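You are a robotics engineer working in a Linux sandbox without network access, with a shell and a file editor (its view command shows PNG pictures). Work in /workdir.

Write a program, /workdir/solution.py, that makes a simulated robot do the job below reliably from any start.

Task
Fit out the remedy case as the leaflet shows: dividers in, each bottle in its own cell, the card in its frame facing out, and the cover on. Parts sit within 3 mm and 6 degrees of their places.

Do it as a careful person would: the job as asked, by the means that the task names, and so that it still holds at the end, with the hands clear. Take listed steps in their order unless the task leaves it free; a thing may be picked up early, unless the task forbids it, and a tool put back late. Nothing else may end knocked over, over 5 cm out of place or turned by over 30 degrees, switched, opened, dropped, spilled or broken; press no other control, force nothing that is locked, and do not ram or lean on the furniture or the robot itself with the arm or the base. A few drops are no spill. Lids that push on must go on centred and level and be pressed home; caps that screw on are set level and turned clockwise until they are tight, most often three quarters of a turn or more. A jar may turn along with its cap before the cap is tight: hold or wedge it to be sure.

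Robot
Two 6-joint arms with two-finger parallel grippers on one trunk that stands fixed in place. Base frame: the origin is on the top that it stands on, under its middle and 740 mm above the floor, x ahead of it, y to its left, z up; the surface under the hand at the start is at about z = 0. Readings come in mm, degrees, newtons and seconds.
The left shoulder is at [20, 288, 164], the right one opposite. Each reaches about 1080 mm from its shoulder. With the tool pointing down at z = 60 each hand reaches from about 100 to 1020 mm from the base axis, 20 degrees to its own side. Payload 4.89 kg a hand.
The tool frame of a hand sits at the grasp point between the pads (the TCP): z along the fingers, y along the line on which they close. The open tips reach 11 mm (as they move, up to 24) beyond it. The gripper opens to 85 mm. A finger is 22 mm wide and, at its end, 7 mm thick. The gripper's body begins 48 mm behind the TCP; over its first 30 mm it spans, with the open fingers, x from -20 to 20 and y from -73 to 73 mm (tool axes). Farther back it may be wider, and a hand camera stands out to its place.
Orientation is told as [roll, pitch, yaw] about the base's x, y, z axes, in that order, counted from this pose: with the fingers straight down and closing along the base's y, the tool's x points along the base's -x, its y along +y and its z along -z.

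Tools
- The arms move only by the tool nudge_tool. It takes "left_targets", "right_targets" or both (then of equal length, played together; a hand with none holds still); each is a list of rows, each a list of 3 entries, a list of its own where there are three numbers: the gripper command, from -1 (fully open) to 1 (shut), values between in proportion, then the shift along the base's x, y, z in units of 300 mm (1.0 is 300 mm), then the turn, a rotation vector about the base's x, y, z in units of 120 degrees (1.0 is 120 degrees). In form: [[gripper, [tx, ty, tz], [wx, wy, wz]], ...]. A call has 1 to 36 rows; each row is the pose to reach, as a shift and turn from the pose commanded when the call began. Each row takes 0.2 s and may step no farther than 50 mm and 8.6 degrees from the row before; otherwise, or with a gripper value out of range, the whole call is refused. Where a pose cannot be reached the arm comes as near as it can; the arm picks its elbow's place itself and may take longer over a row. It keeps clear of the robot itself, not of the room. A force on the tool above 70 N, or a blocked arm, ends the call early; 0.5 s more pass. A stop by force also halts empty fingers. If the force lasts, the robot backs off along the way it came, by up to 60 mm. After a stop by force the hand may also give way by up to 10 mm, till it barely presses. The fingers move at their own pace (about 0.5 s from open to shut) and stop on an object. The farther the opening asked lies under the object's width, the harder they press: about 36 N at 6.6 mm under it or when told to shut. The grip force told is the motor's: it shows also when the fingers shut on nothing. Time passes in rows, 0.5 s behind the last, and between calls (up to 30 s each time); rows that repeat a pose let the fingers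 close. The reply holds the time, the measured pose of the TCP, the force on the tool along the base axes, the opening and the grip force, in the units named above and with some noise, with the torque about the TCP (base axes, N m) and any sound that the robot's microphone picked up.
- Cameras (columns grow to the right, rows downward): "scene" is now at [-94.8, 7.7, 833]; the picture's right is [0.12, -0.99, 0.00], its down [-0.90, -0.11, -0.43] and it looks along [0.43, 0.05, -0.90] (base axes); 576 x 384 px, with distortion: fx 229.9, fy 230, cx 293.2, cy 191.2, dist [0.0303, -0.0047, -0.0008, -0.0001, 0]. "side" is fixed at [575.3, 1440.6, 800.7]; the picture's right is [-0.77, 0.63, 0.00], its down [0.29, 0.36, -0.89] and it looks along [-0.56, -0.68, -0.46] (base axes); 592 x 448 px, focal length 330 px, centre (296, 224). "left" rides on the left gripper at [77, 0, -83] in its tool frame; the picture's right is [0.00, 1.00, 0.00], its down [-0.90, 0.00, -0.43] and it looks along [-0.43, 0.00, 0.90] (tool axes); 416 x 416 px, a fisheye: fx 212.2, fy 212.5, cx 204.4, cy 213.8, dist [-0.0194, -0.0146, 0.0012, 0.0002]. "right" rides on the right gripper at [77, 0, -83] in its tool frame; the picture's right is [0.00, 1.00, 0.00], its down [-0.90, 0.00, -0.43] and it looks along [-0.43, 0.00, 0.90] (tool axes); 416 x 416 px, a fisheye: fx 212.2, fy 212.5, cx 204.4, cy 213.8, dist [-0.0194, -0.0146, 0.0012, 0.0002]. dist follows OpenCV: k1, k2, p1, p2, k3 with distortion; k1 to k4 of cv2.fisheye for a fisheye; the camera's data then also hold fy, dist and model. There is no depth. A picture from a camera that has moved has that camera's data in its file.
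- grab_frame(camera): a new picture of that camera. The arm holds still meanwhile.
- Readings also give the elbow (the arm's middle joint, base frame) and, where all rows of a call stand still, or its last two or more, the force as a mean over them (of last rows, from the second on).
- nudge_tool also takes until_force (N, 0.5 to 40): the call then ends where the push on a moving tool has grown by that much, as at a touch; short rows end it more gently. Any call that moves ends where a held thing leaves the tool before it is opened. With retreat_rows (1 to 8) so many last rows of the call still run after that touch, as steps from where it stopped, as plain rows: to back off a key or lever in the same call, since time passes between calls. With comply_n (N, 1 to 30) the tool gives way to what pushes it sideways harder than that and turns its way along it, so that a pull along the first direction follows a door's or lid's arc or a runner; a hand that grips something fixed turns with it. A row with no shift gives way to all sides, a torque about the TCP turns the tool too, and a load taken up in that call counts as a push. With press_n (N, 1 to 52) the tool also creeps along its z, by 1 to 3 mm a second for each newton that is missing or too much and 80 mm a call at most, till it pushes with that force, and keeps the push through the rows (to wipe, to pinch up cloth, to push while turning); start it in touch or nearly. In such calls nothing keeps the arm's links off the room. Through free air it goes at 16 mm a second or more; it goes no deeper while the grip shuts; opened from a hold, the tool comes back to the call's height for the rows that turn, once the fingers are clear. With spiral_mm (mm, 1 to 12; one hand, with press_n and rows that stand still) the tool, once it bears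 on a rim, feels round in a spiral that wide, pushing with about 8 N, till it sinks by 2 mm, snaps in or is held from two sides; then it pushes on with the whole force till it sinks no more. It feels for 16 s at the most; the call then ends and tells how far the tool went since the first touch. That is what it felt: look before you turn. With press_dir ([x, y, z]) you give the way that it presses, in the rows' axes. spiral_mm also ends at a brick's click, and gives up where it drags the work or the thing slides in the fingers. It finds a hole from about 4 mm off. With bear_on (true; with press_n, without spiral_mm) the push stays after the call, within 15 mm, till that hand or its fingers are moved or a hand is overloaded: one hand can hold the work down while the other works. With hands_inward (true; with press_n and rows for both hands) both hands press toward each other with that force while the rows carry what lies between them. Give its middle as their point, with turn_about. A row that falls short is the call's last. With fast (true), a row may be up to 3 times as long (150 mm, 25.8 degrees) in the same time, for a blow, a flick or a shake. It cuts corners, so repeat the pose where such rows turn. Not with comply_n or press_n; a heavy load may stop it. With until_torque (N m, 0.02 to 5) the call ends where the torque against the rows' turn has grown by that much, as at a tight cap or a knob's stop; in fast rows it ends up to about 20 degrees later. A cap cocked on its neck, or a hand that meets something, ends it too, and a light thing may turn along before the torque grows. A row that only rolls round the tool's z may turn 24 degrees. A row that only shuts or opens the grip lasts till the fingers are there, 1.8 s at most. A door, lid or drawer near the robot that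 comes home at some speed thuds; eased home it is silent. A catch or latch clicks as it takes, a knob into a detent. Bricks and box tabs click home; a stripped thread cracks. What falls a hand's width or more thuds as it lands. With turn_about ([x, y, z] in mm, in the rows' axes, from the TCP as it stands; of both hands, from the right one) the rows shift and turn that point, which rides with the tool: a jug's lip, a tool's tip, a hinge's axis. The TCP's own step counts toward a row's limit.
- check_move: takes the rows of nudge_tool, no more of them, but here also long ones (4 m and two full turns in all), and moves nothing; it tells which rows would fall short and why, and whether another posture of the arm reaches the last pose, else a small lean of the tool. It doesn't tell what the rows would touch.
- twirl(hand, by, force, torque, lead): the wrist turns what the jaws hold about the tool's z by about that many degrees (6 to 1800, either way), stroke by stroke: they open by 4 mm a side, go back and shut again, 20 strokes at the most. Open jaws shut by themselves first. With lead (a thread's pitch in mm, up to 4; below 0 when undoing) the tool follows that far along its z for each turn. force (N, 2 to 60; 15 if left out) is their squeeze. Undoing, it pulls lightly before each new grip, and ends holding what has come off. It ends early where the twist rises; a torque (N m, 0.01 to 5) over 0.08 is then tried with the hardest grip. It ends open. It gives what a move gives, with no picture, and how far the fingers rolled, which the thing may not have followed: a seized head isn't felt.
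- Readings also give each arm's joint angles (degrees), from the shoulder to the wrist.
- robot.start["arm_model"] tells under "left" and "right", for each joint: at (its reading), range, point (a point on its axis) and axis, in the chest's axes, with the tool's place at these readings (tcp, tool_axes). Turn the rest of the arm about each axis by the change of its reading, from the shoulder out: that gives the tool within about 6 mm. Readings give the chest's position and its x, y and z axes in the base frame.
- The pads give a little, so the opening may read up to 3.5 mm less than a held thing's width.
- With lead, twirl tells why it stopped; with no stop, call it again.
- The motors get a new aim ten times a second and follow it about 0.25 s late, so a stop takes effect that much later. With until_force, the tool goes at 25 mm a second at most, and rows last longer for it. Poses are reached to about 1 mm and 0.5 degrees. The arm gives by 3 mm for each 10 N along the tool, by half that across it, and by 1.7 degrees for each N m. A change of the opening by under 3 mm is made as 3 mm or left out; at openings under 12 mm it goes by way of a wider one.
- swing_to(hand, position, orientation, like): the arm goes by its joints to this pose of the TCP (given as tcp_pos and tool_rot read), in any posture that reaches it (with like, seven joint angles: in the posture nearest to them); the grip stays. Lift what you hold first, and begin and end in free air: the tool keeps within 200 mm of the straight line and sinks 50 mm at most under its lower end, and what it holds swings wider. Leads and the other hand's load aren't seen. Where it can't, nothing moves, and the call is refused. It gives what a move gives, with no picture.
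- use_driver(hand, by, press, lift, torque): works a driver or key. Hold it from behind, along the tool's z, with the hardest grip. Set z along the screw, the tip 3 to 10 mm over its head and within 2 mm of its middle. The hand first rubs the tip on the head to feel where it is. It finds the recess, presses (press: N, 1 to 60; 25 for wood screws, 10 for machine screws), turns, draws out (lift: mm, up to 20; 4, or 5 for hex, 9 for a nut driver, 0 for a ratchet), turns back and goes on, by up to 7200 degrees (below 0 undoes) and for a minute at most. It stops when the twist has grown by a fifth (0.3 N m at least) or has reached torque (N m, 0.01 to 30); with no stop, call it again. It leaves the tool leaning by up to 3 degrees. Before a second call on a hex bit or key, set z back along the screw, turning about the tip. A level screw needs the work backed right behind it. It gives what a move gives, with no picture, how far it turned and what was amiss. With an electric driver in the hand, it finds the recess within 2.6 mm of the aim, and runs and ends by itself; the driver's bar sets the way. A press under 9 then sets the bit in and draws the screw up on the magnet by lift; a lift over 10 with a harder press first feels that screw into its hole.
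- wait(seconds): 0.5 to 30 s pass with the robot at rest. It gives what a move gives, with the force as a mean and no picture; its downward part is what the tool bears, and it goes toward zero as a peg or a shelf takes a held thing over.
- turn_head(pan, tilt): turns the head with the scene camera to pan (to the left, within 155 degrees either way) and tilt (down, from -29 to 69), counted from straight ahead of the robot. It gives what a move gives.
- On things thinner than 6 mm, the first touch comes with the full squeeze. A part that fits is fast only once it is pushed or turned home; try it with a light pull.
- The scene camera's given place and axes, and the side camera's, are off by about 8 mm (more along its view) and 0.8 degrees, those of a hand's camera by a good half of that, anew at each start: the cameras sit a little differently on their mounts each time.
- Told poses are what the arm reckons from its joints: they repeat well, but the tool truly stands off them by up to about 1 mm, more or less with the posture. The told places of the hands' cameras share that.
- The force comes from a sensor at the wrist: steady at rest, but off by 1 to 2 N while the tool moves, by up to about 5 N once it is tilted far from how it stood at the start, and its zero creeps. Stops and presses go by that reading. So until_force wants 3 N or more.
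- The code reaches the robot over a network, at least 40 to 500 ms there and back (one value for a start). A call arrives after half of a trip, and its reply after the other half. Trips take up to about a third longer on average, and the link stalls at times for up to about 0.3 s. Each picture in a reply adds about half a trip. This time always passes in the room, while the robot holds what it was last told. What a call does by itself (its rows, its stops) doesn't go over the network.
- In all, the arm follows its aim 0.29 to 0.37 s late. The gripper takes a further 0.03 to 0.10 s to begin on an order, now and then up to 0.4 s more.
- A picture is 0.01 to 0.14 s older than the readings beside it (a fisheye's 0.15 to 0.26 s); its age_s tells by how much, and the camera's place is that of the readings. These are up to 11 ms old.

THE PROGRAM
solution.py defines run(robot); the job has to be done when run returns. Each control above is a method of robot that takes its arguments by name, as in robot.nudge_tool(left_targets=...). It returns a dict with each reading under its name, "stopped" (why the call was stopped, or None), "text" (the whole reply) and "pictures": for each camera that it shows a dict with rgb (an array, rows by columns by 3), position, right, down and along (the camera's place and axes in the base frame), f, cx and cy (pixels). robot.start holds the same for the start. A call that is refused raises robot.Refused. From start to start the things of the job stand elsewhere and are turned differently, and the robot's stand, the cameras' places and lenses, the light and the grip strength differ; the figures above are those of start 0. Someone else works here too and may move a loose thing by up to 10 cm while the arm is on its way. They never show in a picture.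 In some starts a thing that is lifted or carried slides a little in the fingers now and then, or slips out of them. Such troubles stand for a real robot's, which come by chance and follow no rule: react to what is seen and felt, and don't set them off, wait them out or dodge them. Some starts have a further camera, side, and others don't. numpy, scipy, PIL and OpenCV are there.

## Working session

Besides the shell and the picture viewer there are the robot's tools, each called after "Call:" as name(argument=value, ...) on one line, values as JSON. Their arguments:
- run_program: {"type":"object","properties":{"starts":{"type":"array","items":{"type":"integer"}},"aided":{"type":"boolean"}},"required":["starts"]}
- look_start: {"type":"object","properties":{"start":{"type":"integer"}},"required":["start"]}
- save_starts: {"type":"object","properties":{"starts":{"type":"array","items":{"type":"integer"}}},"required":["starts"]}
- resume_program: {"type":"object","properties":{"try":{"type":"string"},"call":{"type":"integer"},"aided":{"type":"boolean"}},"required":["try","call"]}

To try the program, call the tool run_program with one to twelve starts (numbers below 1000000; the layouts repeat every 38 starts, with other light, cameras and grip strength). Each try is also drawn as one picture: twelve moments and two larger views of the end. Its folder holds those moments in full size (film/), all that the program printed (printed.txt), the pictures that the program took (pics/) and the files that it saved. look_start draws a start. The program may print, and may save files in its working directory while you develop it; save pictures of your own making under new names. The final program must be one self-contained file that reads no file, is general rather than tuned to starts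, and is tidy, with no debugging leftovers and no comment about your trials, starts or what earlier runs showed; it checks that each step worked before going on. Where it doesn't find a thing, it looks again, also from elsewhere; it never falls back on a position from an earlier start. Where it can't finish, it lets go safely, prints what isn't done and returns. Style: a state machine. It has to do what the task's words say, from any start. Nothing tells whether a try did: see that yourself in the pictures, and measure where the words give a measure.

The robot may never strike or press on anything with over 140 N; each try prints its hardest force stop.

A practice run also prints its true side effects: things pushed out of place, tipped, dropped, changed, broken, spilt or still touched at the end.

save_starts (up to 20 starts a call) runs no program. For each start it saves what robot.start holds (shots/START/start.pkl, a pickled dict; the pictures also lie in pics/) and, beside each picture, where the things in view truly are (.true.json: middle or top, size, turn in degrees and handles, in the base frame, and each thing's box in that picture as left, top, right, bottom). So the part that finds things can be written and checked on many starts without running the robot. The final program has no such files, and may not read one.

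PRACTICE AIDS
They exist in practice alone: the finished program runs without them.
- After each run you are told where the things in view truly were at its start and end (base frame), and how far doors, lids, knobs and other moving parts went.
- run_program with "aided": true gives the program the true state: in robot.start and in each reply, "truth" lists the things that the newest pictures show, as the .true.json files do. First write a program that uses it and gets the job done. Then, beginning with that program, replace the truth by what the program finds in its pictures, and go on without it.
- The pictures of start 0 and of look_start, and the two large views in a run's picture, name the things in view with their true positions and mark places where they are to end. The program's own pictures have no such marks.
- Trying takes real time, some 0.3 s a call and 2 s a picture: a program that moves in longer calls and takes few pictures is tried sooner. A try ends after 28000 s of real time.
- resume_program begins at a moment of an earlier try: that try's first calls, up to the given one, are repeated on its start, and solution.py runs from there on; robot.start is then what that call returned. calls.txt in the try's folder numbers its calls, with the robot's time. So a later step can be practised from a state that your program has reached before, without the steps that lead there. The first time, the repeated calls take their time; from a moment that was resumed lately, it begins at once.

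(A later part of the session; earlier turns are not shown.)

Call:
run_program(starts=[0,3,5,14,22,36], aided=true)

```text
start 0: the program ran to its end; ended at 75 s after 48 calls; force stops 0; side effects: none; picture: runs/013_start0/film.png
truly, at the start (base frame, mm): walnut remedy case middle [257.0, 46.0, 24.0], turned -86.0 degrees; long divider middle [299.0, 280.0, 22.0], turned -90.0 degrees; long divider middle [335.0, 280.0, 22.0], turned -90.0 degrees; short divider middle [191.0, 279.0, 22.0], turned -90.0 degrees; short divider middle [227.0, 279.0, 22.0], turned -90.0 degrees; short divider middle [263.0, 280.0, 22.0], turned -90.0 degrees; yarrow dropper bottle middle [176.0, -314.0, 52.0], turned 82.0 degrees; arnica dropper bottle middle [269.0, -102.0, 52.0], turned -89.0 degrees; valerian dropper bottle middle [247.0, -320.0, 52.0], turned 103.0 degrees; nettle dropper bottle middle [476.0, -310.0, 52.0], turned 32.0 degrees; sage spray bottle middle [351.0, -317.0, 47.0], turned 90.0 degrees; chamomile spray bottle middle [106.0, 67.0, 47.0], turned 80.0 degrees; hawthorn spray bottle middle [109.0, -131.0, 47.0], turned 107.0 degrees; juniper spray bottle middle [392.0, -110.0, 47.0], turned -91.0 degrees; skullcap pill bottle middle [335.0, -108.0, 35.0], turned 81.0 degrees; fennel pill bottle middle [96.0, -238.0, 35.0], turned -179.0 degrees
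truly, at the end (base frame, mm): walnut remedy case middle [257.0, 46.0, 24.0], turned -86.0 degrees; long divider middle [299.0, 280.0, 22.0], turned -90.0 degrees; long divider middle [335.0, 280.0, 22.0], turned -90.0 degrees; short divider middle [191.0, 279.0, 22.0], turned -90.0 degrees; short divider middle [227.0, 279.0, 22.0], turned -90.0 degrees; short divider middle [263.0, 280.0, 22.0], turned -90.0 degrees; yarrow dropper bottle middle [176.0, -314.0, 52.0], turned 82.0 degrees; arnica dropper bottle middle [269.0, -102.0, 52.0], turned -89.0 degrees; valerian dropper bottle middle [247.0, -320.0, 52.0], turned 103.0 degrees; nettle dropper bottle middle [476.0, -310.0, 52.0], turned 32.0 degrees; sage spray bottle middle [351.0, -317.0, 47.0], turned 90.0 degrees; chamomile spray bottle middle [106.0, 67.0, 47.0], turned 80.0 degrees; hawthorn spray bottle middle [109.0, -131.0, 47.0], turned 107.0 degrees; juniper spray bottle middle [392.0, -110.0, 47.0], turned -91.0 degrees; skullcap pill bottle middle [335.0, -108.0, 35.0], turned 81.0 degrees; fennel pill bottle middle [96.0, -238.0, 35.0], turned -179.0 degrees
self)
  File "solution.py", line 1182, in approach
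    if self.travel(arm, at_least(hand, TRAVEL_Z + 30), [hand]):
       ~~~~~~~~~~~^^^^^^^^^^^^^^^^^^^^^^^^^^^^^^^^^^^^^^^^^^^^
  File "solution.py", line 1072, in travel
    self.park(other, self.is_mapped and norm(goal[:2, 3] - other.base) < 340)
    ~~~~~~~~~^^^^^^^^^^^^^^^^^^^^^^^^^^^^^^^^^^^^^^^^^^^^^^^^^^^^^^^^^^^^^^^^
  File "solution.py", line 1066, in park
    for pose in [arm.parked(94)] * swing_out + [arm.parked(heading)]:
                ~~~~~~~~~~~~~~~~~^~~~~~~~~~~
TypeError: can't multiply sequence by non-int of type 'numpy.bool'

calls 48 real 153 cpu 33 tries 1000000000000000000

start 3: the program ran to its end; ended at 76 s after 56 calls; force stops 0; side effects: none; picture: runs/013_start3/film.png
truly, at the start (base frame, mm): walnut remedy case middle [191.0, 196.0, 24.0], turned -179.0 degrees; long divider middle [356.0, 410.0, 22.0], turned -93.0 degrees; long divider middle [392.0, 408.0, 22.0], turned -93.0 degrees; short divider middle [248.0, 416.0, 22.0], turned -93.0 degrees; short divider middle [284.0, 414.0, 22.0], turned -93.0 degrees; short divider middle [320.0, 412.0, 22.0], turned -93.0 degrees; yarrow dropper bottle middle [390.0, 43.0, 52.0], turned -15.0 degrees; arnica dropper bottle middle [322.0, -242.0, 52.0], turned -112.0 degrees; valerian dropper bottle middle [96.0, -134.0, 52.0], turned 21.0 degrees; nettle dropper bottle middle [462.0, -143.0, 52.0], turned 25.0 degrees; sage spray bottle middle [125.0, 44.0, 47.0], turned -117.0 degrees; chamomile spray bottle middle [314.0, 64.0, 47.0], turned 103.0 degrees; hawthorn spray bottle middle [328.0, -146.0, 47.0], turned -6.0 degrees; juniper spray bottle middle [477.0, 4.0, 47.0], turned -45.0 degrees; skullcap pill bottle middle [460.0, -76.0, 35.0], turned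 125.0 degrees; fennel pill bottle middle [323.0, -40.0, 35.0], turned -127.0 degrees
truly, at the end (base frame, mm): walnut remedy case middle [191.0, 196.0, 24.0], turned -179.0 degrees; long divider middle [356.0, 410.0, 22.0], turned -93.0 degrees; long divider middle [392.0, 408.0, 22.0], turned -93.0 degrees; short divider middle [248.0, 416.0, 22.0], turned -93.0 degrees; short divider middle [284.0, 414.0, 22.0], turned -93.0 degrees; short divider middle [320.0, 412.0, 22.0], turned -93.0 degrees; yarrow dropper bottle middle [390.0, 43.0, 52.0], turned -15.0 degrees; arnica dropper bottle middle [322.0, -242.0, 52.0], turned -112.0 degrees; valerian dropper bottle middle [96.0, -134.0, 52.0], turned 21.0 degrees; nettle dropper bottle middle [462.0, -143.0, 52.0], turned 25.0 degrees; sage spray bottle middle [125.0, 44.0, 47.0], turned -117.0 degrees; chamomile spray bottle middle [314.0, 64.0, 47.0], turned 103.0 degrees; hawthorn spray bottle middle [328.0, -146.0, 47.0], turned -6.0 degrees; juniper spray bottle middle [477.0, 4.0, 47.0], turned -45.0 degrees; skullcap pill bottle middle [460.0, -76.0, 35.0], turned 125.0 degrees; fennel pill bottle middle [323.0, -40.0, 35.0], turned -127.0 degrees
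self)
  File "solution.py", line 1182, in approach
    if self.travel(arm, at_least(hand, TRAVEL_Z + 30), [hand]):
       ~~~~~~~~~~~^^^^^^^^^^^^^^^^^^^^^^^^^^^^^^^^^^^^^^^^^^^^
  File "solution.py", line 1072, in travel
    self.park(other, self.is_mapped and norm(goal[:2, 3] - other.base) < 340)
    ~~~~~~~~~^^^^^^^^^^^^^^^^^^^^^^^^^^^^^^^^^^^^^^^^^^^^^^^^^^^^^^^^^^^^^^^^
  File "solution.py", line 1066, in park
    for pose in [arm.parked(94)] * swing_out + [arm.parked(heading)]:
                ~~~~~~~~~~~~~~~~~^~~~~~~~~~~
TypeError: can't multiply sequence by non-int of type 'numpy.bool'

calls 56 real 141 cpu 35 tries 1000000000000000000

start 5: the program ran to its end; ended at 81 s after 48 calls; force stops 0; side effects: none; picture: runs/013_start5/film.png
truly, at the start (base frame, mm): walnut remedy case middle [230.0, 67.0, 24.0], turned 76.0 degrees; long divider middle [475.0, 261.0, 22.0], turned -110.0 degrees; long divider middle [509.0, 249.0, 22.0], turned -110.0 degrees; short divider middle [374.0, 298.0, 22.0], turned -110.0 degrees; short divider middle [408.0, 286.0, 22.0], turned -110.0 degrees; short divider middle [442.0, 273.0, 22.0], turned -110.0 degrees; yarrow dropper bottle middle [486.0, -151.0, 52.0], turned 78.0 degrees; arnica dropper bottle middle [119.0, -88.0, 52.0], turned -101.0 degrees; valerian dropper bottle middle [245.0, -221.0, 52.0], turned -56.0 degrees; nettle dropper bottle middle [239.0, -110.0, 52.0], turned 104.0 degrees; sage spray bottle middle [378.0, -276.0, 47.0], turned -10.0 degrees; chamomile spray bottle middle [429.0, -140.0, 47.0], turned -79.0 degrees; hawthorn spray bottle middle [279.0, -302.0, 47.0], turned -89.0 degrees; juniper spray bottle middle [315.0, -80.0, 47.0], turned -4.0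 degrees; skullcap pill bottle middle [380.0, -39.0, 35.0], turned -12.0 degrees; fennel pill bottle middle [318.0, -194.0, 35.0], turned 145.0 degrees
truly, at the end (base frame, mm): walnut remedy case middle [230.0, 67.0, 24.0], turned 76.0 degrees; long divider middle [475.0, 261.0, 22.0], turned -110.0 degrees; long divider middle [509.0, 249.0, 22.0], turned -110.0 degrees; short divider middle [374.0, 298.0, 22.0], turned -110.0 degrees; short divider middle [408.0, 286.0, 22.0], turned -110.0 degrees; short divider middle [442.0, 273.0, 22.0], turned -110.0 degrees; yarrow dropper bottle middle [486.0, -151.0, 52.0], turned 78.0 degrees; arnica dropper bottle middle [119.0, -88.0, 52.0], turned -101.0 degrees; valerian dropper bottle middle [245.0, -221.0, 52.0], turned -56.0 degrees; nettle dropper bottle middle [239.0, -110.0, 52.0], turned 104.0 degrees; sage spray bottle middle [378.0, -276.0, 47.0], turned -10.0 degrees; chamomile spray bottle middle [429.0, -140.0, 47.0], turned -79.0 degrees; hawthorn spray bottle middle [279.0, -302.0, 47.0], turned -89.0 degrees; juniper spray bottle middle [315.0, -80.0, 47.0], turned -4.0 degrees; skullcap pill bottle middle [380.0, -39.0, 35.0], turned -12.0 degrees; fennel pill bottle middle [318.0, -194.0, 35.0], turned 145.0 degrees
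self)
  File "solution.py", line 1182, in approach
    if self.travel(arm, at_least(hand, TRAVEL_Z + 30), [hand]):
       ~~~~~~~~~~~^^^^^^^^^^^^^^^^^^^^^^^^^^^^^^^^^^^^^^^^^^^^
  File "solution.py", line 1072, in travel
    self.park(other, self.is_mapped and norm(goal[:2, 3] - other.base) < 340)
    ~~~~~~~~~^^^^^^^^^^^^^^^^^^^^^^^^^^^^^^^^^^^^^^^^^^^^^^^^^^^^^^^^^^^^^^^^
  File "solution.py", line 1066, in park
    for pose in [arm.parked(94)] * swing_out + [arm.parked(heading)]:
                ~~~~~~~~~~~~~~~~~^~~~~~~~~~~
TypeError: can't multiply sequence by non-int of type 'numpy.bool'

calls 48 real 139 cpu 35 tries 1000000000000000000

start 14: the program ran to its end; ended at 74 s after 49 calls; force stops 0; side effects: none; picture: runs/013_start14/film.png
truly, at the start (base frame, mm): walnut remedy case middle [221.0, 179.0, 24.0], turned -16.0 degrees; long divider middle [325.0, 422.0, 22.0], turned -68.0 degrees; long divider middle [358.0, 436.0, 22.0], turned -68.0 degrees; short divider middle [225.0, 381.0, 22.0], turned -68.0 degrees; short divider middle [258.0, 395.0, 22.0], turned -68.0 degrees; short divider middle [291.0, 409.0, 22.0], turned -68.0 degrees; yarrow dropper bottle middle [408.0, -93.0, 52.0], turned -75.0 degrees; arnica dropper bottle middle [417.0, -2.0, 52.0], turned -108.0 degrees; valerian dropper bottle middle [253.0, -1.0, 52.0], turned 169.0 degrees; nettle dropper bottle middle [362.0, -155.0, 52.0], turned 101.0 degrees; sage spray bottle middle [593.0, -131.0, 47.0], turned 7.0 degrees; chamomile spray bottle middle [408.0, -232.0, 47.0], turned 21.0 degrees; hawthorn spray bottle middle [56.0, -120.0, 47.0], turned 79.0 degrees; juniper spray bottle middle [547.0, 1.0, 47.0], turned -2.0 degrees; skullcap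 pill bottle middle [463.0, -117.0, 35.0], turned -87.0 degrees; fennel pill bottle middle [527.0, -115.0, 35.0], turned 78.0 degrees
truly, at the end (base frame, mm): walnut remedy case middle [221.0, 179.0, 24.0], turned -16.0 degrees; long divider middle [325.0, 422.0, 22.0], turned -68.0 degrees; long divider middle [358.0, 436.0, 22.0], turned -68.0 degrees; short divider middle [225.0, 381.0, 22.0], turned -68.0 degrees; short divider middle [258.0, 395.0, 22.0], turned -68.0 degrees; short divider middle [291.0, 409.0, 22.0], turned -68.0 degrees; yarrow dropper bottle middle [408.0, -93.0, 52.0], turned -75.0 degrees; arnica dropper bottle middle [417.0, -2.0, 52.0], turned -108.0 degrees; valerian dropper bottle middle [253.0, -1.0, 52.0], turned 169.0 degrees; nettle dropper bottle middle [362.0, -155.0, 52.0], turned 101.0 degrees; sage spray bottle middle [593.0, -131.0, 47.0], turned 7.0 degrees; chamomile spray bottle middle [408.0, -232.0, 47.0], turned 21.0 degrees; hawthorn spray bottle middle [56.0, -120.0, 47.0], turned 79.0 degrees; juniper spray bottle middle [547.0, 1.0, 47.0], turned -2.0 degrees; skullcap pill bottle middle [463.0, -117.0, 35.0], turned -87.0 degrees; fennel pill bottle middle [527.0, -115.0, 35.0], turned 78.0 degrees
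self)
  File "solution.py", line 1182, in approach
    if self.travel(arm, at_least(hand, TRAVEL_Z + 30), [hand]):
       ~~~~~~~~~~~^^^^^^^^^^^^^^^^^^^^^^^^^^^^^^^^^^^^^^^^^^^^
  File "solution.py", line 1072, in travel
    self.park(other, self.is_mapped and norm(goal[:2, 3] - other.base) < 340)
    ~~~~~~~~~^^^^^^^^^^^^^^^^^^^^^^^^^^^^^^^^^^^^^^^^^^^^^^^^^^^^^^^^^^^^^^^^
  File "solution.py", line 1066, in park
    for pose in [arm.parked(94)] * swing_out + [arm.parked(heading)]:
                ~~~~~~~~~~~~~~~~~^~~~~~~~~~~
TypeError: can't multiply sequence by non-int of type 'numpy.bool'

calls 49 real 163 cpu 33 tries 1000000000000000000

start 22: the program ran to its end; ended at 75 s after 48 calls; force stops 0; side effects: none; picture: runs/013_start22/film.png
truly, at the start (base frame, mm): walnut remedy case middle [174.0, 64.0, 24.0], turned -95.0 degrees; long divider middle [368.0, 320.0, 22.0], turned -106.0 degrees; long divider middle [402.0, 310.0, 22.0], turned -106.0 degrees; short divider middle [264.0, 350.0, 22.0], turned -106.0 degrees; short divider middle [298.0, 340.0, 22.0], turned -106.0 degrees; short divider middle [333.0, 330.0, 22.0], turned -106.0 degrees; yarrow dropper bottle middle [255.0, -309.0, 52.0], turned 86.0 degrees; arnica dropper bottle middle [144.0, -114.0, 52.0], turned -47.0 degrees; valerian dropper bottle middle [401.0, -177.0, 52.0], turned 28.0 degrees; nettle dropper bottle middle [246.0, -149.0, 52.0], turned 59.0 degrees; sage spray bottle middle [382.0, -113.0, 47.0], turned -125.0 degrees; chamomile spray bottle middle [320.0, 161.0, 47.0], turned 101.0 degrees; hawthorn spray bottle middle [446.0, -249.0, 47.0], turned -93.0 degrees; juniper spray bottle middle [511.0, -58.0, 47.0], turned -56.0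 degrees; skullcap pill bottle middle [335.0, -188.0, 35.0], turned -175.0 degrees; fennel pill bottle middle [316.0, -90.0, 35.0], turned -73.0 degrees
truly, at the end (base frame, mm): walnut remedy case middle [174.0, 64.0, 24.0], turned -95.0 degrees; long divider middle [368.0, 320.0, 22.0], turned -106.0 degrees; long divider middle [402.0, 310.0, 22.0], turned -106.0 degrees; short divider middle [264.0, 350.0, 22.0], turned -106.0 degrees; short divider middle [298.0, 340.0, 22.0], turned -106.0 degrees; short divider middle [333.0, 330.0, 22.0], turned -106.0 degrees; yarrow dropper bottle middle [255.0, -309.0, 52.0], turned 86.0 degrees; arnica dropper bottle middle [144.0, -114.0, 52.0], turned -47.0 degrees; valerian dropper bottle middle [401.0, -177.0, 52.0], turned 28.0 degrees; nettle dropper bottle middle [246.0, -149.0, 52.0], turned 59.0 degrees; sage spray bottle middle [382.0, -113.0, 47.0], turned -125.0 degrees; chamomile spray bottle middle [320.0, 161.0, 47.0], turned 101.0 degrees; hawthorn spray bottle middle [446.0, -249.0, 47.0], turned -93.0 degrees; juniper spray bottle middle [511.0, -58.0, 47.0], turned -56.0 degrees; skullcap pill bottle middle [335.0, -188.0, 35.0], turned -175.0 degrees; fennel pill bottle middle [316.0, -90.0, 35.0], turned -73.0 degrees
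self)
  File "solution.py", line 1182, in approach
    if self.travel(arm, at_least(hand, TRAVEL_Z + 30), [hand]):
       ~~~~~~~~~~~^^^^^^^^^^^^^^^^^^^^^^^^^^^^^^^^^^^^^^^^^^^^
  File "solution.py", line 1072, in travel
    self.park(other, self.is_mapped and norm(goal[:2, 3] - other.base) < 340)
    ~~~~~~~~~^^^^^^^^^^^^^^^^^^^^^^^^^^^^^^^^^^^^^^^^^^^^^^^^^^^^^^^^^^^^^^^^
  File "solution.py", line 1066, in park
    for pose in [arm.parked(94)] * swing_out + [arm.parked(heading)]:
                ~~~~~~~~~~~~~~~~~^~~~~~~~~~~
TypeError: can't multiply sequence by non-int of type 'numpy.bool'

calls 48 real 161 cpu 35 tries 1000000000000000000

start 36: the program ran to its end; ended at 72 s after 48 calls; force stops 0; side effects: none; picture: runs/013_start36/film.png
truly, at the start (base frame, mm): walnut remedy case middle [218.0, -63.0, 24.0], turned -94.0 degrees; long divider middle [178.0, 175.0, 22.0], turned -93.0 degrees; long divider middle [213.0, 173.0, 22.0], turned -93.0 degrees; short divider middle [70.0, 182.0, 22.0], turned -93.0 degrees; short divider middle [106.0, 180.0, 22.0], turned -93.0 degrees; short divider middle [142.0, 178.0, 22.0], turned -93.0 degrees; yarrow dropper bottle middle [16.0, -221.0, 52.0], turned -72.0 degrees; arnica dropper bottle middle [221.0, -266.0, 52.0], turned 53.0 degrees; valerian dropper bottle middle [93.0, -16.0, 52.0], turned 151.0 degrees; nettle dropper bottle middle [150.0, -311.0, 52.0], turned 38.0 degrees; sage spray bottle middle [54.0, -84.0, 47.0], turned -79.0 degrees; chamomile spray bottle middle [124.0, -212.0, 47.0], turned 29.0 degrees; hawthorn spray bottle middle [285.0, -220.0, 47.0], turned -95.0 degrees; juniper spray bottle middle [429.0, -191.0, 47.0], turned -89.0 degrees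; skullcap pill bottle middle [402.0, -353.0, 35.0], turned 89.0 degrees; fennel pill bottle middle [287.0, -470.0, 35.0], turned 5.0 degrees
truly, at the end (base frame, mm): walnut remedy case middle [218.0, -63.0, 24.0], turned -94.0 degrees; long divider middle [178.0, 175.0, 22.0], turned -93.0 degrees; long divider middle [213.0, 173.0, 22.0], turned -93.0 degrees; short divider middle [70.0, 182.0, 22.0], turned -93.0 degrees; short divider middle [106.0, 180.0, 22.0], turned -93.0 degrees; short divider middle [142.0, 178.0, 22.0], turned -93.0 degrees; yarrow dropper bottle middle [16.0, -221.0, 52.0], turned -72.0 degrees; arnica dropper bottle middle [221.0, -266.0, 52.0], turned 53.0 degrees; valerian dropper bottle middle [93.0, -16.0, 52.0], turned 151.0 degrees; nettle dropper bottle middle [150.0, -311.0, 52.0], turned 38.0 degrees; sage spray bottle middle [54.0, -84.0, 47.0], turned -79.0 degrees; chamomile spray bottle middle [124.0, -212.0, 47.0], turned 29.0 degrees; hawthorn spray bottle middle [285.0, -220.0, 47.0], turned -95.0 degrees; juniper spray bottle middle [429.0, -191.0, 47.0], turned -89.0 degrees; skullcap pill bottle middle [402.0, -353.0, 35.0], turned 89.0 degrees; fennel pill bottle middle [287.0, -470.0, 35.0], turned 5.0 degrees
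self)
  File "solution.py", line 1182, in approach
    if self.travel(arm, at_least(hand, TRAVEL_Z + 30), [hand]):
       ~~~~~~~~~~~^^^^^^^^^^^^^^^^^^^^^^^^^^^^^^^^^^^^^^^^^^^^
  File "solution.py", line 1072, in travel
    self.park(other, self.is_mapped and norm(goal[:2, 3] - other.base) < 340)
    ~~~~~~~~~^^^^^^^^^^^^^^^^^^^^^^^^^^^^^^^^^^^^^^^^^^^^^^^^^^^^^^^^^^^^^^^^
  File "solution.py", line 1066, in park
    for pose in [arm.parked(94)] * swing_out + [arm.parked(heading)]:
                ~~~~~~~~~~~~~~~~~^~~~~~~~~~~
TypeError: can't multiply sequence by non-int of type 'numpy.bool'

calls 48 real 152 cpu 29 tries 1000000000000000000
```

```bash
cd /workdir; wc -l src/* dev/*.py; cat src/a_head.py src/b_parts.py src/c_gripper.py
```

```text
   192 src/a_head.py
   133 src/b_parts.py
    36 src/c_gripper.py
   358 src/d_vision.py
   128 src/e_arm.py
   134 src/f_scene.py
   354 src/g_job.py
    31 dev/base.py
    16 dev/build.py
     8 dev/exp1.py
    50 dev/geo.py
    69 dev/lib.py
    18 dev/log.py
    13 dev/show.py
     8 dev/t1.py
    11 dev/t10.py
    11 dev/t11.py
    36 dev/t12.py
    20 dev/t13.py
    25 dev/t14.py
    18 dev/t15.py
    13 dev/t16.py
    25 dev/t17.py
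    16 dev/t18.py
    10 dev/t19.py
    13 dev/t2.py
    15 dev/t20.py
     6 dev/t21.py
    15 dev/t22.py
    13 dev/t23.py
    12 dev/t24.py
    41 dev/t3.py
    14 dev/t4.py
    16 dev/t5.py
    15 dev/t6.py
     9 dev/t7.py
    15 dev/t8.py
    19 dev/t9.py
   105 dev/tail.py
  2041 total
"""Fits out the remedy case: dividers, bottles, card and cover.

All seeing is done with the two hand cameras, by fitting models of the parts to the pictures.
Lengths are in mm, angles in degrees, poses are 4 x 4 matrices in the base frame.
"""
import copy
import heapq
import itertools
from dataclasses import dataclass
from enum import Enum, auto
from functools import cache, cached_property

import cv2
import numpy as np
from numpy.linalg import inv, norm
from scipy import ndimage
from scipy.optimize import least_squares, linear_sum_assignment
from scipy.spatial.transform import Rotation


# ---------------------------------------------------------------- geometry

def frame(x=0.0, y=0.0, z=0.0, yaw=0.0, pitch=0.0, roll=0.0):
    pose = np.eye(4)
    pose[:3, :3] = Rotation.from_euler("xyz", [roll, pitch, yaw], degrees=True).as_matrix()
    pose[:3, 3] = x, y, z
    return pose


def small_move(step):
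    """The pose of a shift (first three numbers) and a rotation vector (last three)."""
    pose = np.eye(4)
    pose[:3, :3] = Rotation.from_rotvec(np.radians(step[3:6])).as_matrix()
    pose[:3, 3] = step[:3]
    return pose


def shifted(pose, shift):
    moved = pose.copy()
    moved[:3, 3] += shift
    return moved


def raised(pose, height):
    return shifted(pose, [0, 0, height])


def apply(pose, points):
    return np.asarray(points, float) @ pose[:3, :3].T + pose[:3, 3]


def turn_between(start, end):
    return Rotation.from_matrix(end[:3, :3] @ start[:3, :3].T).as_rotvec(degrees=True)


def gap_between(start, end):
    return norm(end[:3, 3] - start[:3, 3])


def blend(start, end, share):
    pose = shifted(start, share * (end[:3, 3] - start[:3, 3]))
    pose[:3, :3] = Rotation.from_rotvec(np.radians(share * turn_between(start, end))).as_matrix() @ start[:3, :3]
    return pose


def yaw_of(pose):
    """Heading of a pose, taken from its y axis so that a pitch does not affect it."""
    return np.degrees(np.arctan2(-pose[0, 1], pose[1, 1]))


def tilt_of(pose):
    return np.degrees(np.arccos(np.clip(pose[2, 2], -1, 1)))


def wrap(angle):
    return (angle + 180) % 360 - 180


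def unit(vectors):
    return vectors / (norm(vectors, axis=-1, keepdims=True) + 1e-12)


class Solid:
    """A thing made of boxes: (x0, x1, y0, y1, z0, z1, tone of the top, tone of the sides).

    The tones tell how bright it looks in the picture layer that it is seen by.
    """

    def __init__(self, boxes, layer="pale", background=2.5):
        table = np.array([(*box, 0, 0)[:8] for box in boxes], float)
        self.low = np.minimum(table[:, 0:6:2], table[:, 1:6:2])
        self.high = np.maximum(table[:, 0:6:2], table[:, 1:6:2])
        self.tones, self.layer, self.background = table[:, 6:], layer, background

    def cast(self, origin, rays):
        """For each ray, the multiple of it at which it meets the solid, and the tone there."""
        with np.errstate(divide="ignore", invalid="ignore"):
            first = (self.low - origin).T[:, None] / rays.T[..., None]
            second = (self.high - origin).T[:, None] / rays.T[..., None]
        entries = np.minimum(first, second)
        enter, leave = entries.max(0), np.maximum(first, second).min(0)
        enter = np.where((enter <= leave) & (enter > 0), enter, np.inf)
        rows, box = np.arange(len(rays)), enter.argmin(1)
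        reach, on_side = enter[rows, box], entries[:, rows, box].argmax(0) != 2
        return reach, np.where(np.isfinite(reach), self.tones[box, on_side.astype(int)], self.background)

    def distance(self, points):
        """How far the nearest of the points is from the solid; below zero if it is inside."""
        beyond = np.maximum(self.low.T[:, None] - points.T[..., None], points.T[..., None] - self.high.T[:, None])
        return (norm(np.maximum(beyond, 0), axis=0) + np.minimum(beyond.max(0), 0)).min(initial=np.inf)

    @cached_property
    def edges(self):
        points, directions = [], []
        for low, high, axis in ((low, high, axis) for low, high in zip(self.low, self.high) for axis in range(3)):
            length = high[axis] - low[axis]
            count = max(2 if length > 3 else 1, round(length / 4))
            others = [other for other in range(3) if other != axis]
            for corner in itertools.product(*[(low[other], high[other]) for other in others]):
                line = np.empty((count, 3))
                line[:, axis], line[:, others] = low[axis] + (np.arange(count) + 0.5) * length / count, corner
                points.append(line)
                directions.append(np.tile(np.eye(3)[axis], (count, 1)))
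        return np.concatenate(points), np.concatenate(directions)

    def outline(self, origin):
        """Points along the edges, and the edges' directions."""
        return self.edges


class Lathe:
    """A thing made of cylinders round its z axis: (radius, z0, z1, tone)."""

    def __init__(self, cylinders, layer=None):
        self.radii, self.bottoms, self.tops, self.tones = np.array([(*row, 0)[:4] for row in cylinders], float).T
        self.layer = layer

    def cast(self, origin, rays):
        flat = np.maximum((rays[:, :2] ** 2).sum(1), 1e-12)[:, None]
        nearest = -(rays[:, :2] @ origin[:2])[:, None] / flat
        with np.errstate(divide="ignore", invalid="ignore"):
            half = np.sqrt(nearest ** 2 - (origin[:2] @ origin[:2] - self.radii ** 2) / flat)
            first, second = (self.bottoms - origin[2]) / rays[:, 2:], (self.tops - origin[2]) / rays[:, 2:]
        enter = np.maximum(nearest - half, np.minimum(first, second))
        leave = np.minimum(nearest + half, np.maximum(first, second))
        enter = np.where((enter <= leave) & (enter > 0), enter, np.inf)
        reach = enter.min(1)
        return reach, np.where(np.isfinite(reach), self.tones[enter.argmin(1)], 0.0)

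    def distance(self, points):
        aside = norm(points[:, :2], axis=1)[:, None] - self.radii
        along = np.maximum(self.bottoms - points[:, 2:], points[:, 2:] - self.tops)
        outside = np.hypot(np.maximum(aside, 0), np.maximum(along, 0))
        return (outside + np.minimum(np.maximum(aside, along), 0)).min(initial=np.inf)

    @cached_property
    def edges(self):
        points, directions = [], []
        for radius, bottom, top in zip(self.radii, self.bottoms, self.tops):
            angles = np.linspace(0, 2 * np.pi, 4 * round(radius * 0.6), endpoint=False)
            ring = np.c_[np.cos(angles), np.sin(angles), 0 * angles]
            points += [ring * radius + [0, 0, z] for z in (bottom, top)]
            directions += [np.cross([0, 0, 1], ring)] * 2
        return np.concatenate(points), np.concatenate(directions)

    def outline(self, origin):
        """Points along the rims and along the sides as seen from origin, and their directions."""
        points, directions = [self.edges[0]], [self.edges[1]]
        bearing, distance = np.arctan2(origin[1], origin[0]), norm(origin[:2])
        for radius, bottom, top in zip(self.radii, self.bottoms, self.tops):
            heights = np.arange(bottom + 1.5, top, 3.0)
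            for angle in bearing + np.arccos(min(radius / (distance + 1e-9), 1)) * np.array([-1, 1]):
                points.append(np.outer(heights, [0, 0, 1]) + radius * np.array([np.cos(angle), np.sin(angle), 0]))
                directions.append(np.tile([0.0, 0, 1], (len(heights), 1)))
        return np.concatenate(points), np.concatenate(directions)


def clearance(body, pose, obstacles, enough=30.0):
    """The smallest gap between a body and the obstacles (body, pose), counted up to `enough`."""
    own = apply(pose, body.edges[0])
    gap = enough
    for other, other_pose in obstacles:
        theirs = apply(other_pose, other.edges[0])
        low, high = np.maximum(own.min(0), theirs.min(0)) - gap, np.minimum(own.max(0), theirs.max(0)) + gap
        if (low < high).all():
            near_own, near_theirs = (points[((points > low) & (points < high)).all(1)] for points in (own, theirs))
            gap = min(gap, other.distance(apply(inv(other_pose), near_own)), body.distance(apply(inv(pose), near_theirs)))
        if gap < 0:
            break
    return gap


# ---------------------------------------------------------------- the parts

PALE, WALNUT, BRASS, SHADOW = (5.0, 4.0), (2.0, 1.0), (4.5, 3.5), (0.5, 0.5)
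FLOOR_Z, WALL_Z, LINER_Z = 8.0, 40.0, 48.0
LONG_SLOTS, SHORT_SLOTS = (22.0, -22.0), (0.0, 44.0, -44.0)
LONG, SHORT, DIVIDER_HEIGHT = 179.0, 135.0, 32.0
CARD_WIDTH, CARD_HEIGHT = 60.0, 42.0
FRAME_Y, FRAME_FLOOR_Z, FRAME_TOP_Z = -77.7, 4.0, 37.5
COVER_HEIGHT, KNOB_TOP = 80.0, 102.0
RACK_Z, RACK_PITCH = 6.0, 36.0

DARK, BULB, WHITE, LABEL, COLLAR = 0.0, 0.2, 0.5, 4.0, 5.0
PROFILES = {
    "dropper": [(16.7, 3.5, 44, LABEL), (16.7, 44, 50, DARK), (12, 50, 60, DARK), (11.6, 60, 74.5, COLLAR),
                (5.5, 74.5, 103, BULB)],
    "spray": [(15.7, 3.5, 50.5, LABEL), (15.7, 50.5, 55, DARK), (11, 55, 62, DARK), (11.1, 62, 75, COLLAR),
              (8, 75, 93, WHITE)],
    "pill": [(17.1, 3.5, 43, LABEL), (17.1, 43, 47, DARK), (12, 47, 54, DARK), (13.1, 54, 69, COLLAR)],
}
# The leaflet's rows from the back to the front, each from left to right.
ROWS = [("dropper", ("red", "yellow", "blue", "green")),
        ("spray", ("green", "yellow", "red", "blue")),
        ("pill", ("blue", "green", "yellow", "red"))]
COLOURS = ROWS[0][1]


def between_slots(end, slots, width):
    """The stretches from -end to end that remain when slots of that width are cut out."""
    cuts = [-end] + [slot + side * width / 2 for slot in sorted(slots) for side in (-1, 1)] + [end]
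    return list(zip(cuts[::2], cuts[1::2]))


def moved_boxes(boxes, place):
    """The boxes at a place that is turned by a multiple of 90 degrees."""
    return [(*apply(place, np.reshape(box[:6], (3, 2)).T).T.round(6).ravel(), *box[6:]) for box in boxes]


def case_boxes():
    """The case: x to the right and y to the back as seen from its card frame, z up from the table."""
    boxes = [(-96, 96, -74, 74, 0, FLOOR_Z, 1.5, 1.0), (-33, 33, -74, -76.2, 2, FRAME_TOP_Z, *BRASS)]
    for side in (-1, 1):
        boxes += [(-96, 96, side * 68, side * 74, 0, WALL_Z, *WALNUT),
                  (side * 90, side * 96, -74, 74, 0, WALL_Z, *WALNUT),
                  (side * 31, side * 33, -74, -81, 2, FRAME_TOP_Z, *BRASS),
                  (side * 25, side * 33, -79.2, -81, 2, FRAME_TOP_Z, *BRASS),
                  (-89, 89, side * 64.1, side * 68, FLOOR_Z, WALL_Z - 0.5, *SHADOW),
                  (side * 86.1, side * 90, -67, 67, FLOOR_Z, WALL_Z - 0.5, *SHADOW)]
        for z0, z1, width, trim in ((FLOOR_Z, WALL_Z, 4.6, 0.0), (WALL_Z, LINER_Z, 5.4, 0.5)):
            boxes += [(x0, x1, side * 64, side * (68 - trim), z0, z1, *PALE)
                      for x0, x1 in between_slots(90 - trim, SHORT_SLOTS, width)]
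            boxes += [(side * 86, side * (90 - trim), y0, y1, z0, z1, *PALE)
                      for y0, y1 in between_slots(68 - trim, LONG_SLOTS, width)]
    return boxes


def divider_boxes(length):
    """A divider: x along it, z up from its lower edge."""
    middle, tones = DIVIDER_HEIGHT / 2, (5.5, 4.0)
    if length == LONG:
        return [(-length / 2, length / 2, -2, 2, 0, middle, 3.5, 4.0)] + [
            (x0, x1, -2, 2, middle, DIVIDER_HEIGHT, *tones) for x0, x1 in between_slots(length / 2, SHORT_SLOTS, 5.4)]
    return [(-length / 2, length / 2, -2, 2, middle, DIVIDER_HEIGHT, *tones)] + [
        (x0, x1, -2, 2, 0, middle, *tones) for x0, x1 in between_slots(length / 2, LONG_SLOTS, 4.6)]


CASE_BODY = Solid([(-96, 96, -74, 74, 0, FLOOR_Z), (-33, 33, -74, -81, 0, FRAME_TOP_Z)] + [
    box for side in (-1, 1) for box in (
        (-96, 96, side * 64, side * 74, 0, WALL_Z), (side * 86, side * 96, -74, 74, 0, WALL_Z),
        (-90, 90, side * 64, side * 68, 0, LINER_Z), (side * 86, side * 90, -68, 68, 0, LINER_Z))])
# The rack: y runs from the card to the long dividers.
RACK_BOXES = [(-50, 50, -120, 84, 0, RACK_Z, 2.6, 2.0), (16, 28, -120, 84, RACK_Z, 16, 3.0, 2.0),
              (-16, -28, -120, 84, RACK_Z, 16, 3.0, 2.0)]
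RACK_BODY = Solid(RACK_BOXES)
# The leaflet's board: its foot lies along y at the origin, and it leans toward +x.
LEAFLET_LEAN, LEAFLET_WIDTH = 28.0, 426.0
LEAFLET_BODY = Solid([(0, 40, -LEAFLET_WIDTH / 2 - 8, LEAFLET_WIDTH / 2 + 8, 0, 380)])

ANY_YAW = tuple(range(0, 360, 15))


@dataclass(eq=False)
class Part:
    name: str
    kind: str
    looks: list                 # models by which it is seen
    body: object                # model by which it is kept clear of
    home: np.ndarray            # its place in the case's frame
    tips_z: float               # how high above its foot the finger tips take it
    width: float                # its width there
    grip_yaws: tuple            # from where it can be taken
    home_yaws: tuple            # how it may be turned at its place
    boxes: list = None
    in_rack: np.ndarray = None  # its place in the rack's frame
    pose: np.ndarray = None
    fitted: bool = False
    tries: int = 0

    @property
    def is_bottle(self):
        return self.kind in PROFILES

    @property
    def colour(self):
        return self.looks[0].layer


def make_parts():
    """The parts in the leaflet's order."""
    parts = []
    homes = [frame(0, y, FLOOR_Z) for y in LONG_SLOTS] + [frame(x, 0, FLOOR_Z, 90) for x in SHORT_SLOTS]
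    for index, home in enumerate(homes):
        boxes = divider_boxes(LONG if index < 2 else SHORT)
        name = f"long divider {index + 1}" if index < 2 else f"short divider {index - 1}"
        parts.append(Part(name, "divider", [Solid(boxes)], Solid(boxes), home, 17, 4, (0, 180), (0, 180),
                          boxes, frame(0, RACK_PITCH * (2 - index), RACK_Z)))
    for row, (kind, colours) in enumerate(ROWS):
        radius, collar_z = next(cylinder[:2] for cylinder in PROFILES[kind] if cylinder[3] == COLLAR)
        for column, colour in enumerate(colours):
            body = Lathe(PROFILES[kind], colour)
            home = frame(44 * column - 66, 44 - 44 * row, FLOOR_Z)
            parts.append(Part(f"{colour} {kind} bottle", kind, [body], body, home, collar_z + 1, 2 * radius, ANY_YAW, ANY_YAW))
    # The card has its print toward -y.
    boxes = [(-CARD_WIDTH / 2, CARD_WIDTH / 2, -1, 1, 0, CARD_HEIGHT, 5.5, 5.0)]
    parts.append(Part("card", "card", [Solid(boxes)], Solid(boxes), frame(0, FRAME_Y, FRAME_FLOOR_Z), 30, 2,
                      (0, 180), (0,), boxes, frame(0, -3 * RACK_PITCH, RACK_Z)))
    box = (-96, 96, -74, 74, 0, COVER_HEIGHT)
    looks = [Solid([(*box, 2.5, 0.5)]), Solid([(*box, 3.0, 3.0)], "walnut", 0.0),
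             Lathe([(12.5, KNOB_TOP - 3, KNOB_TOP, COLLAR)], "yellow")]
    parts.append(Part("cover", "cover", looks, Solid([box, (-12, 12, -12, 12, 0, KNOB_TOP)]), frame(0, 0, WALL_Z),
                      85, 25, tuple(range(0, 360, 30)), (0, 180)))
    return parts


# ---------------------------------------------------------------- the gripper

# A hand's pose is that of its TCP with z up along the wrist, x away from the camera and y along
# the line on which the fingers close; with no yaw, pitch or roll the fingers point straight down.
CAMERA_PLACE = np.array([-77.0, 0.0, 82.6])
WRIST_HEIGHT = 242.0
FULLY_OPEN = 85.0


def tip_depth(opening):
    """How far the finger tips reach beyond the TCP."""
    return float(np.interp(opening, [0, 20, 42, 64, 85], [24, 24, 22, 18, 11]))


def finger_boxes(opening):
    half, tip = opening / 2, -tip_depth(opening)
    boxes = [(-20, 20, -42, 42, 54, 90)]
    for side in (-1, 1):
        boxes += [(-11, 11, side * half, side * (half + 6.5), tip, tip + 10),
                  (-11, 11, side * half, side * (half + 11.5), tip + 10, tip + 42),
                  (-20, 20, side * (half + 4), side * (half + 31), tip + 42, tip + 66),
                  (-20, 20, side * min(half + 4, 14), side * (61 + half / 3), tip + 66, 85)]
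    return boxes


@cache
def hand_body(opening):
    """The fingers with the camera and the wrist."""
    return Solid(finger_boxes(opening) + [(-98, -20, -22, 22, 66, 125), (-42, 42, -42, 42, 85, 280)])


def finger_screen(opening):
    """What the fingers hide from the camera."""
    return Solid(finger_boxes(opening + 3))
```

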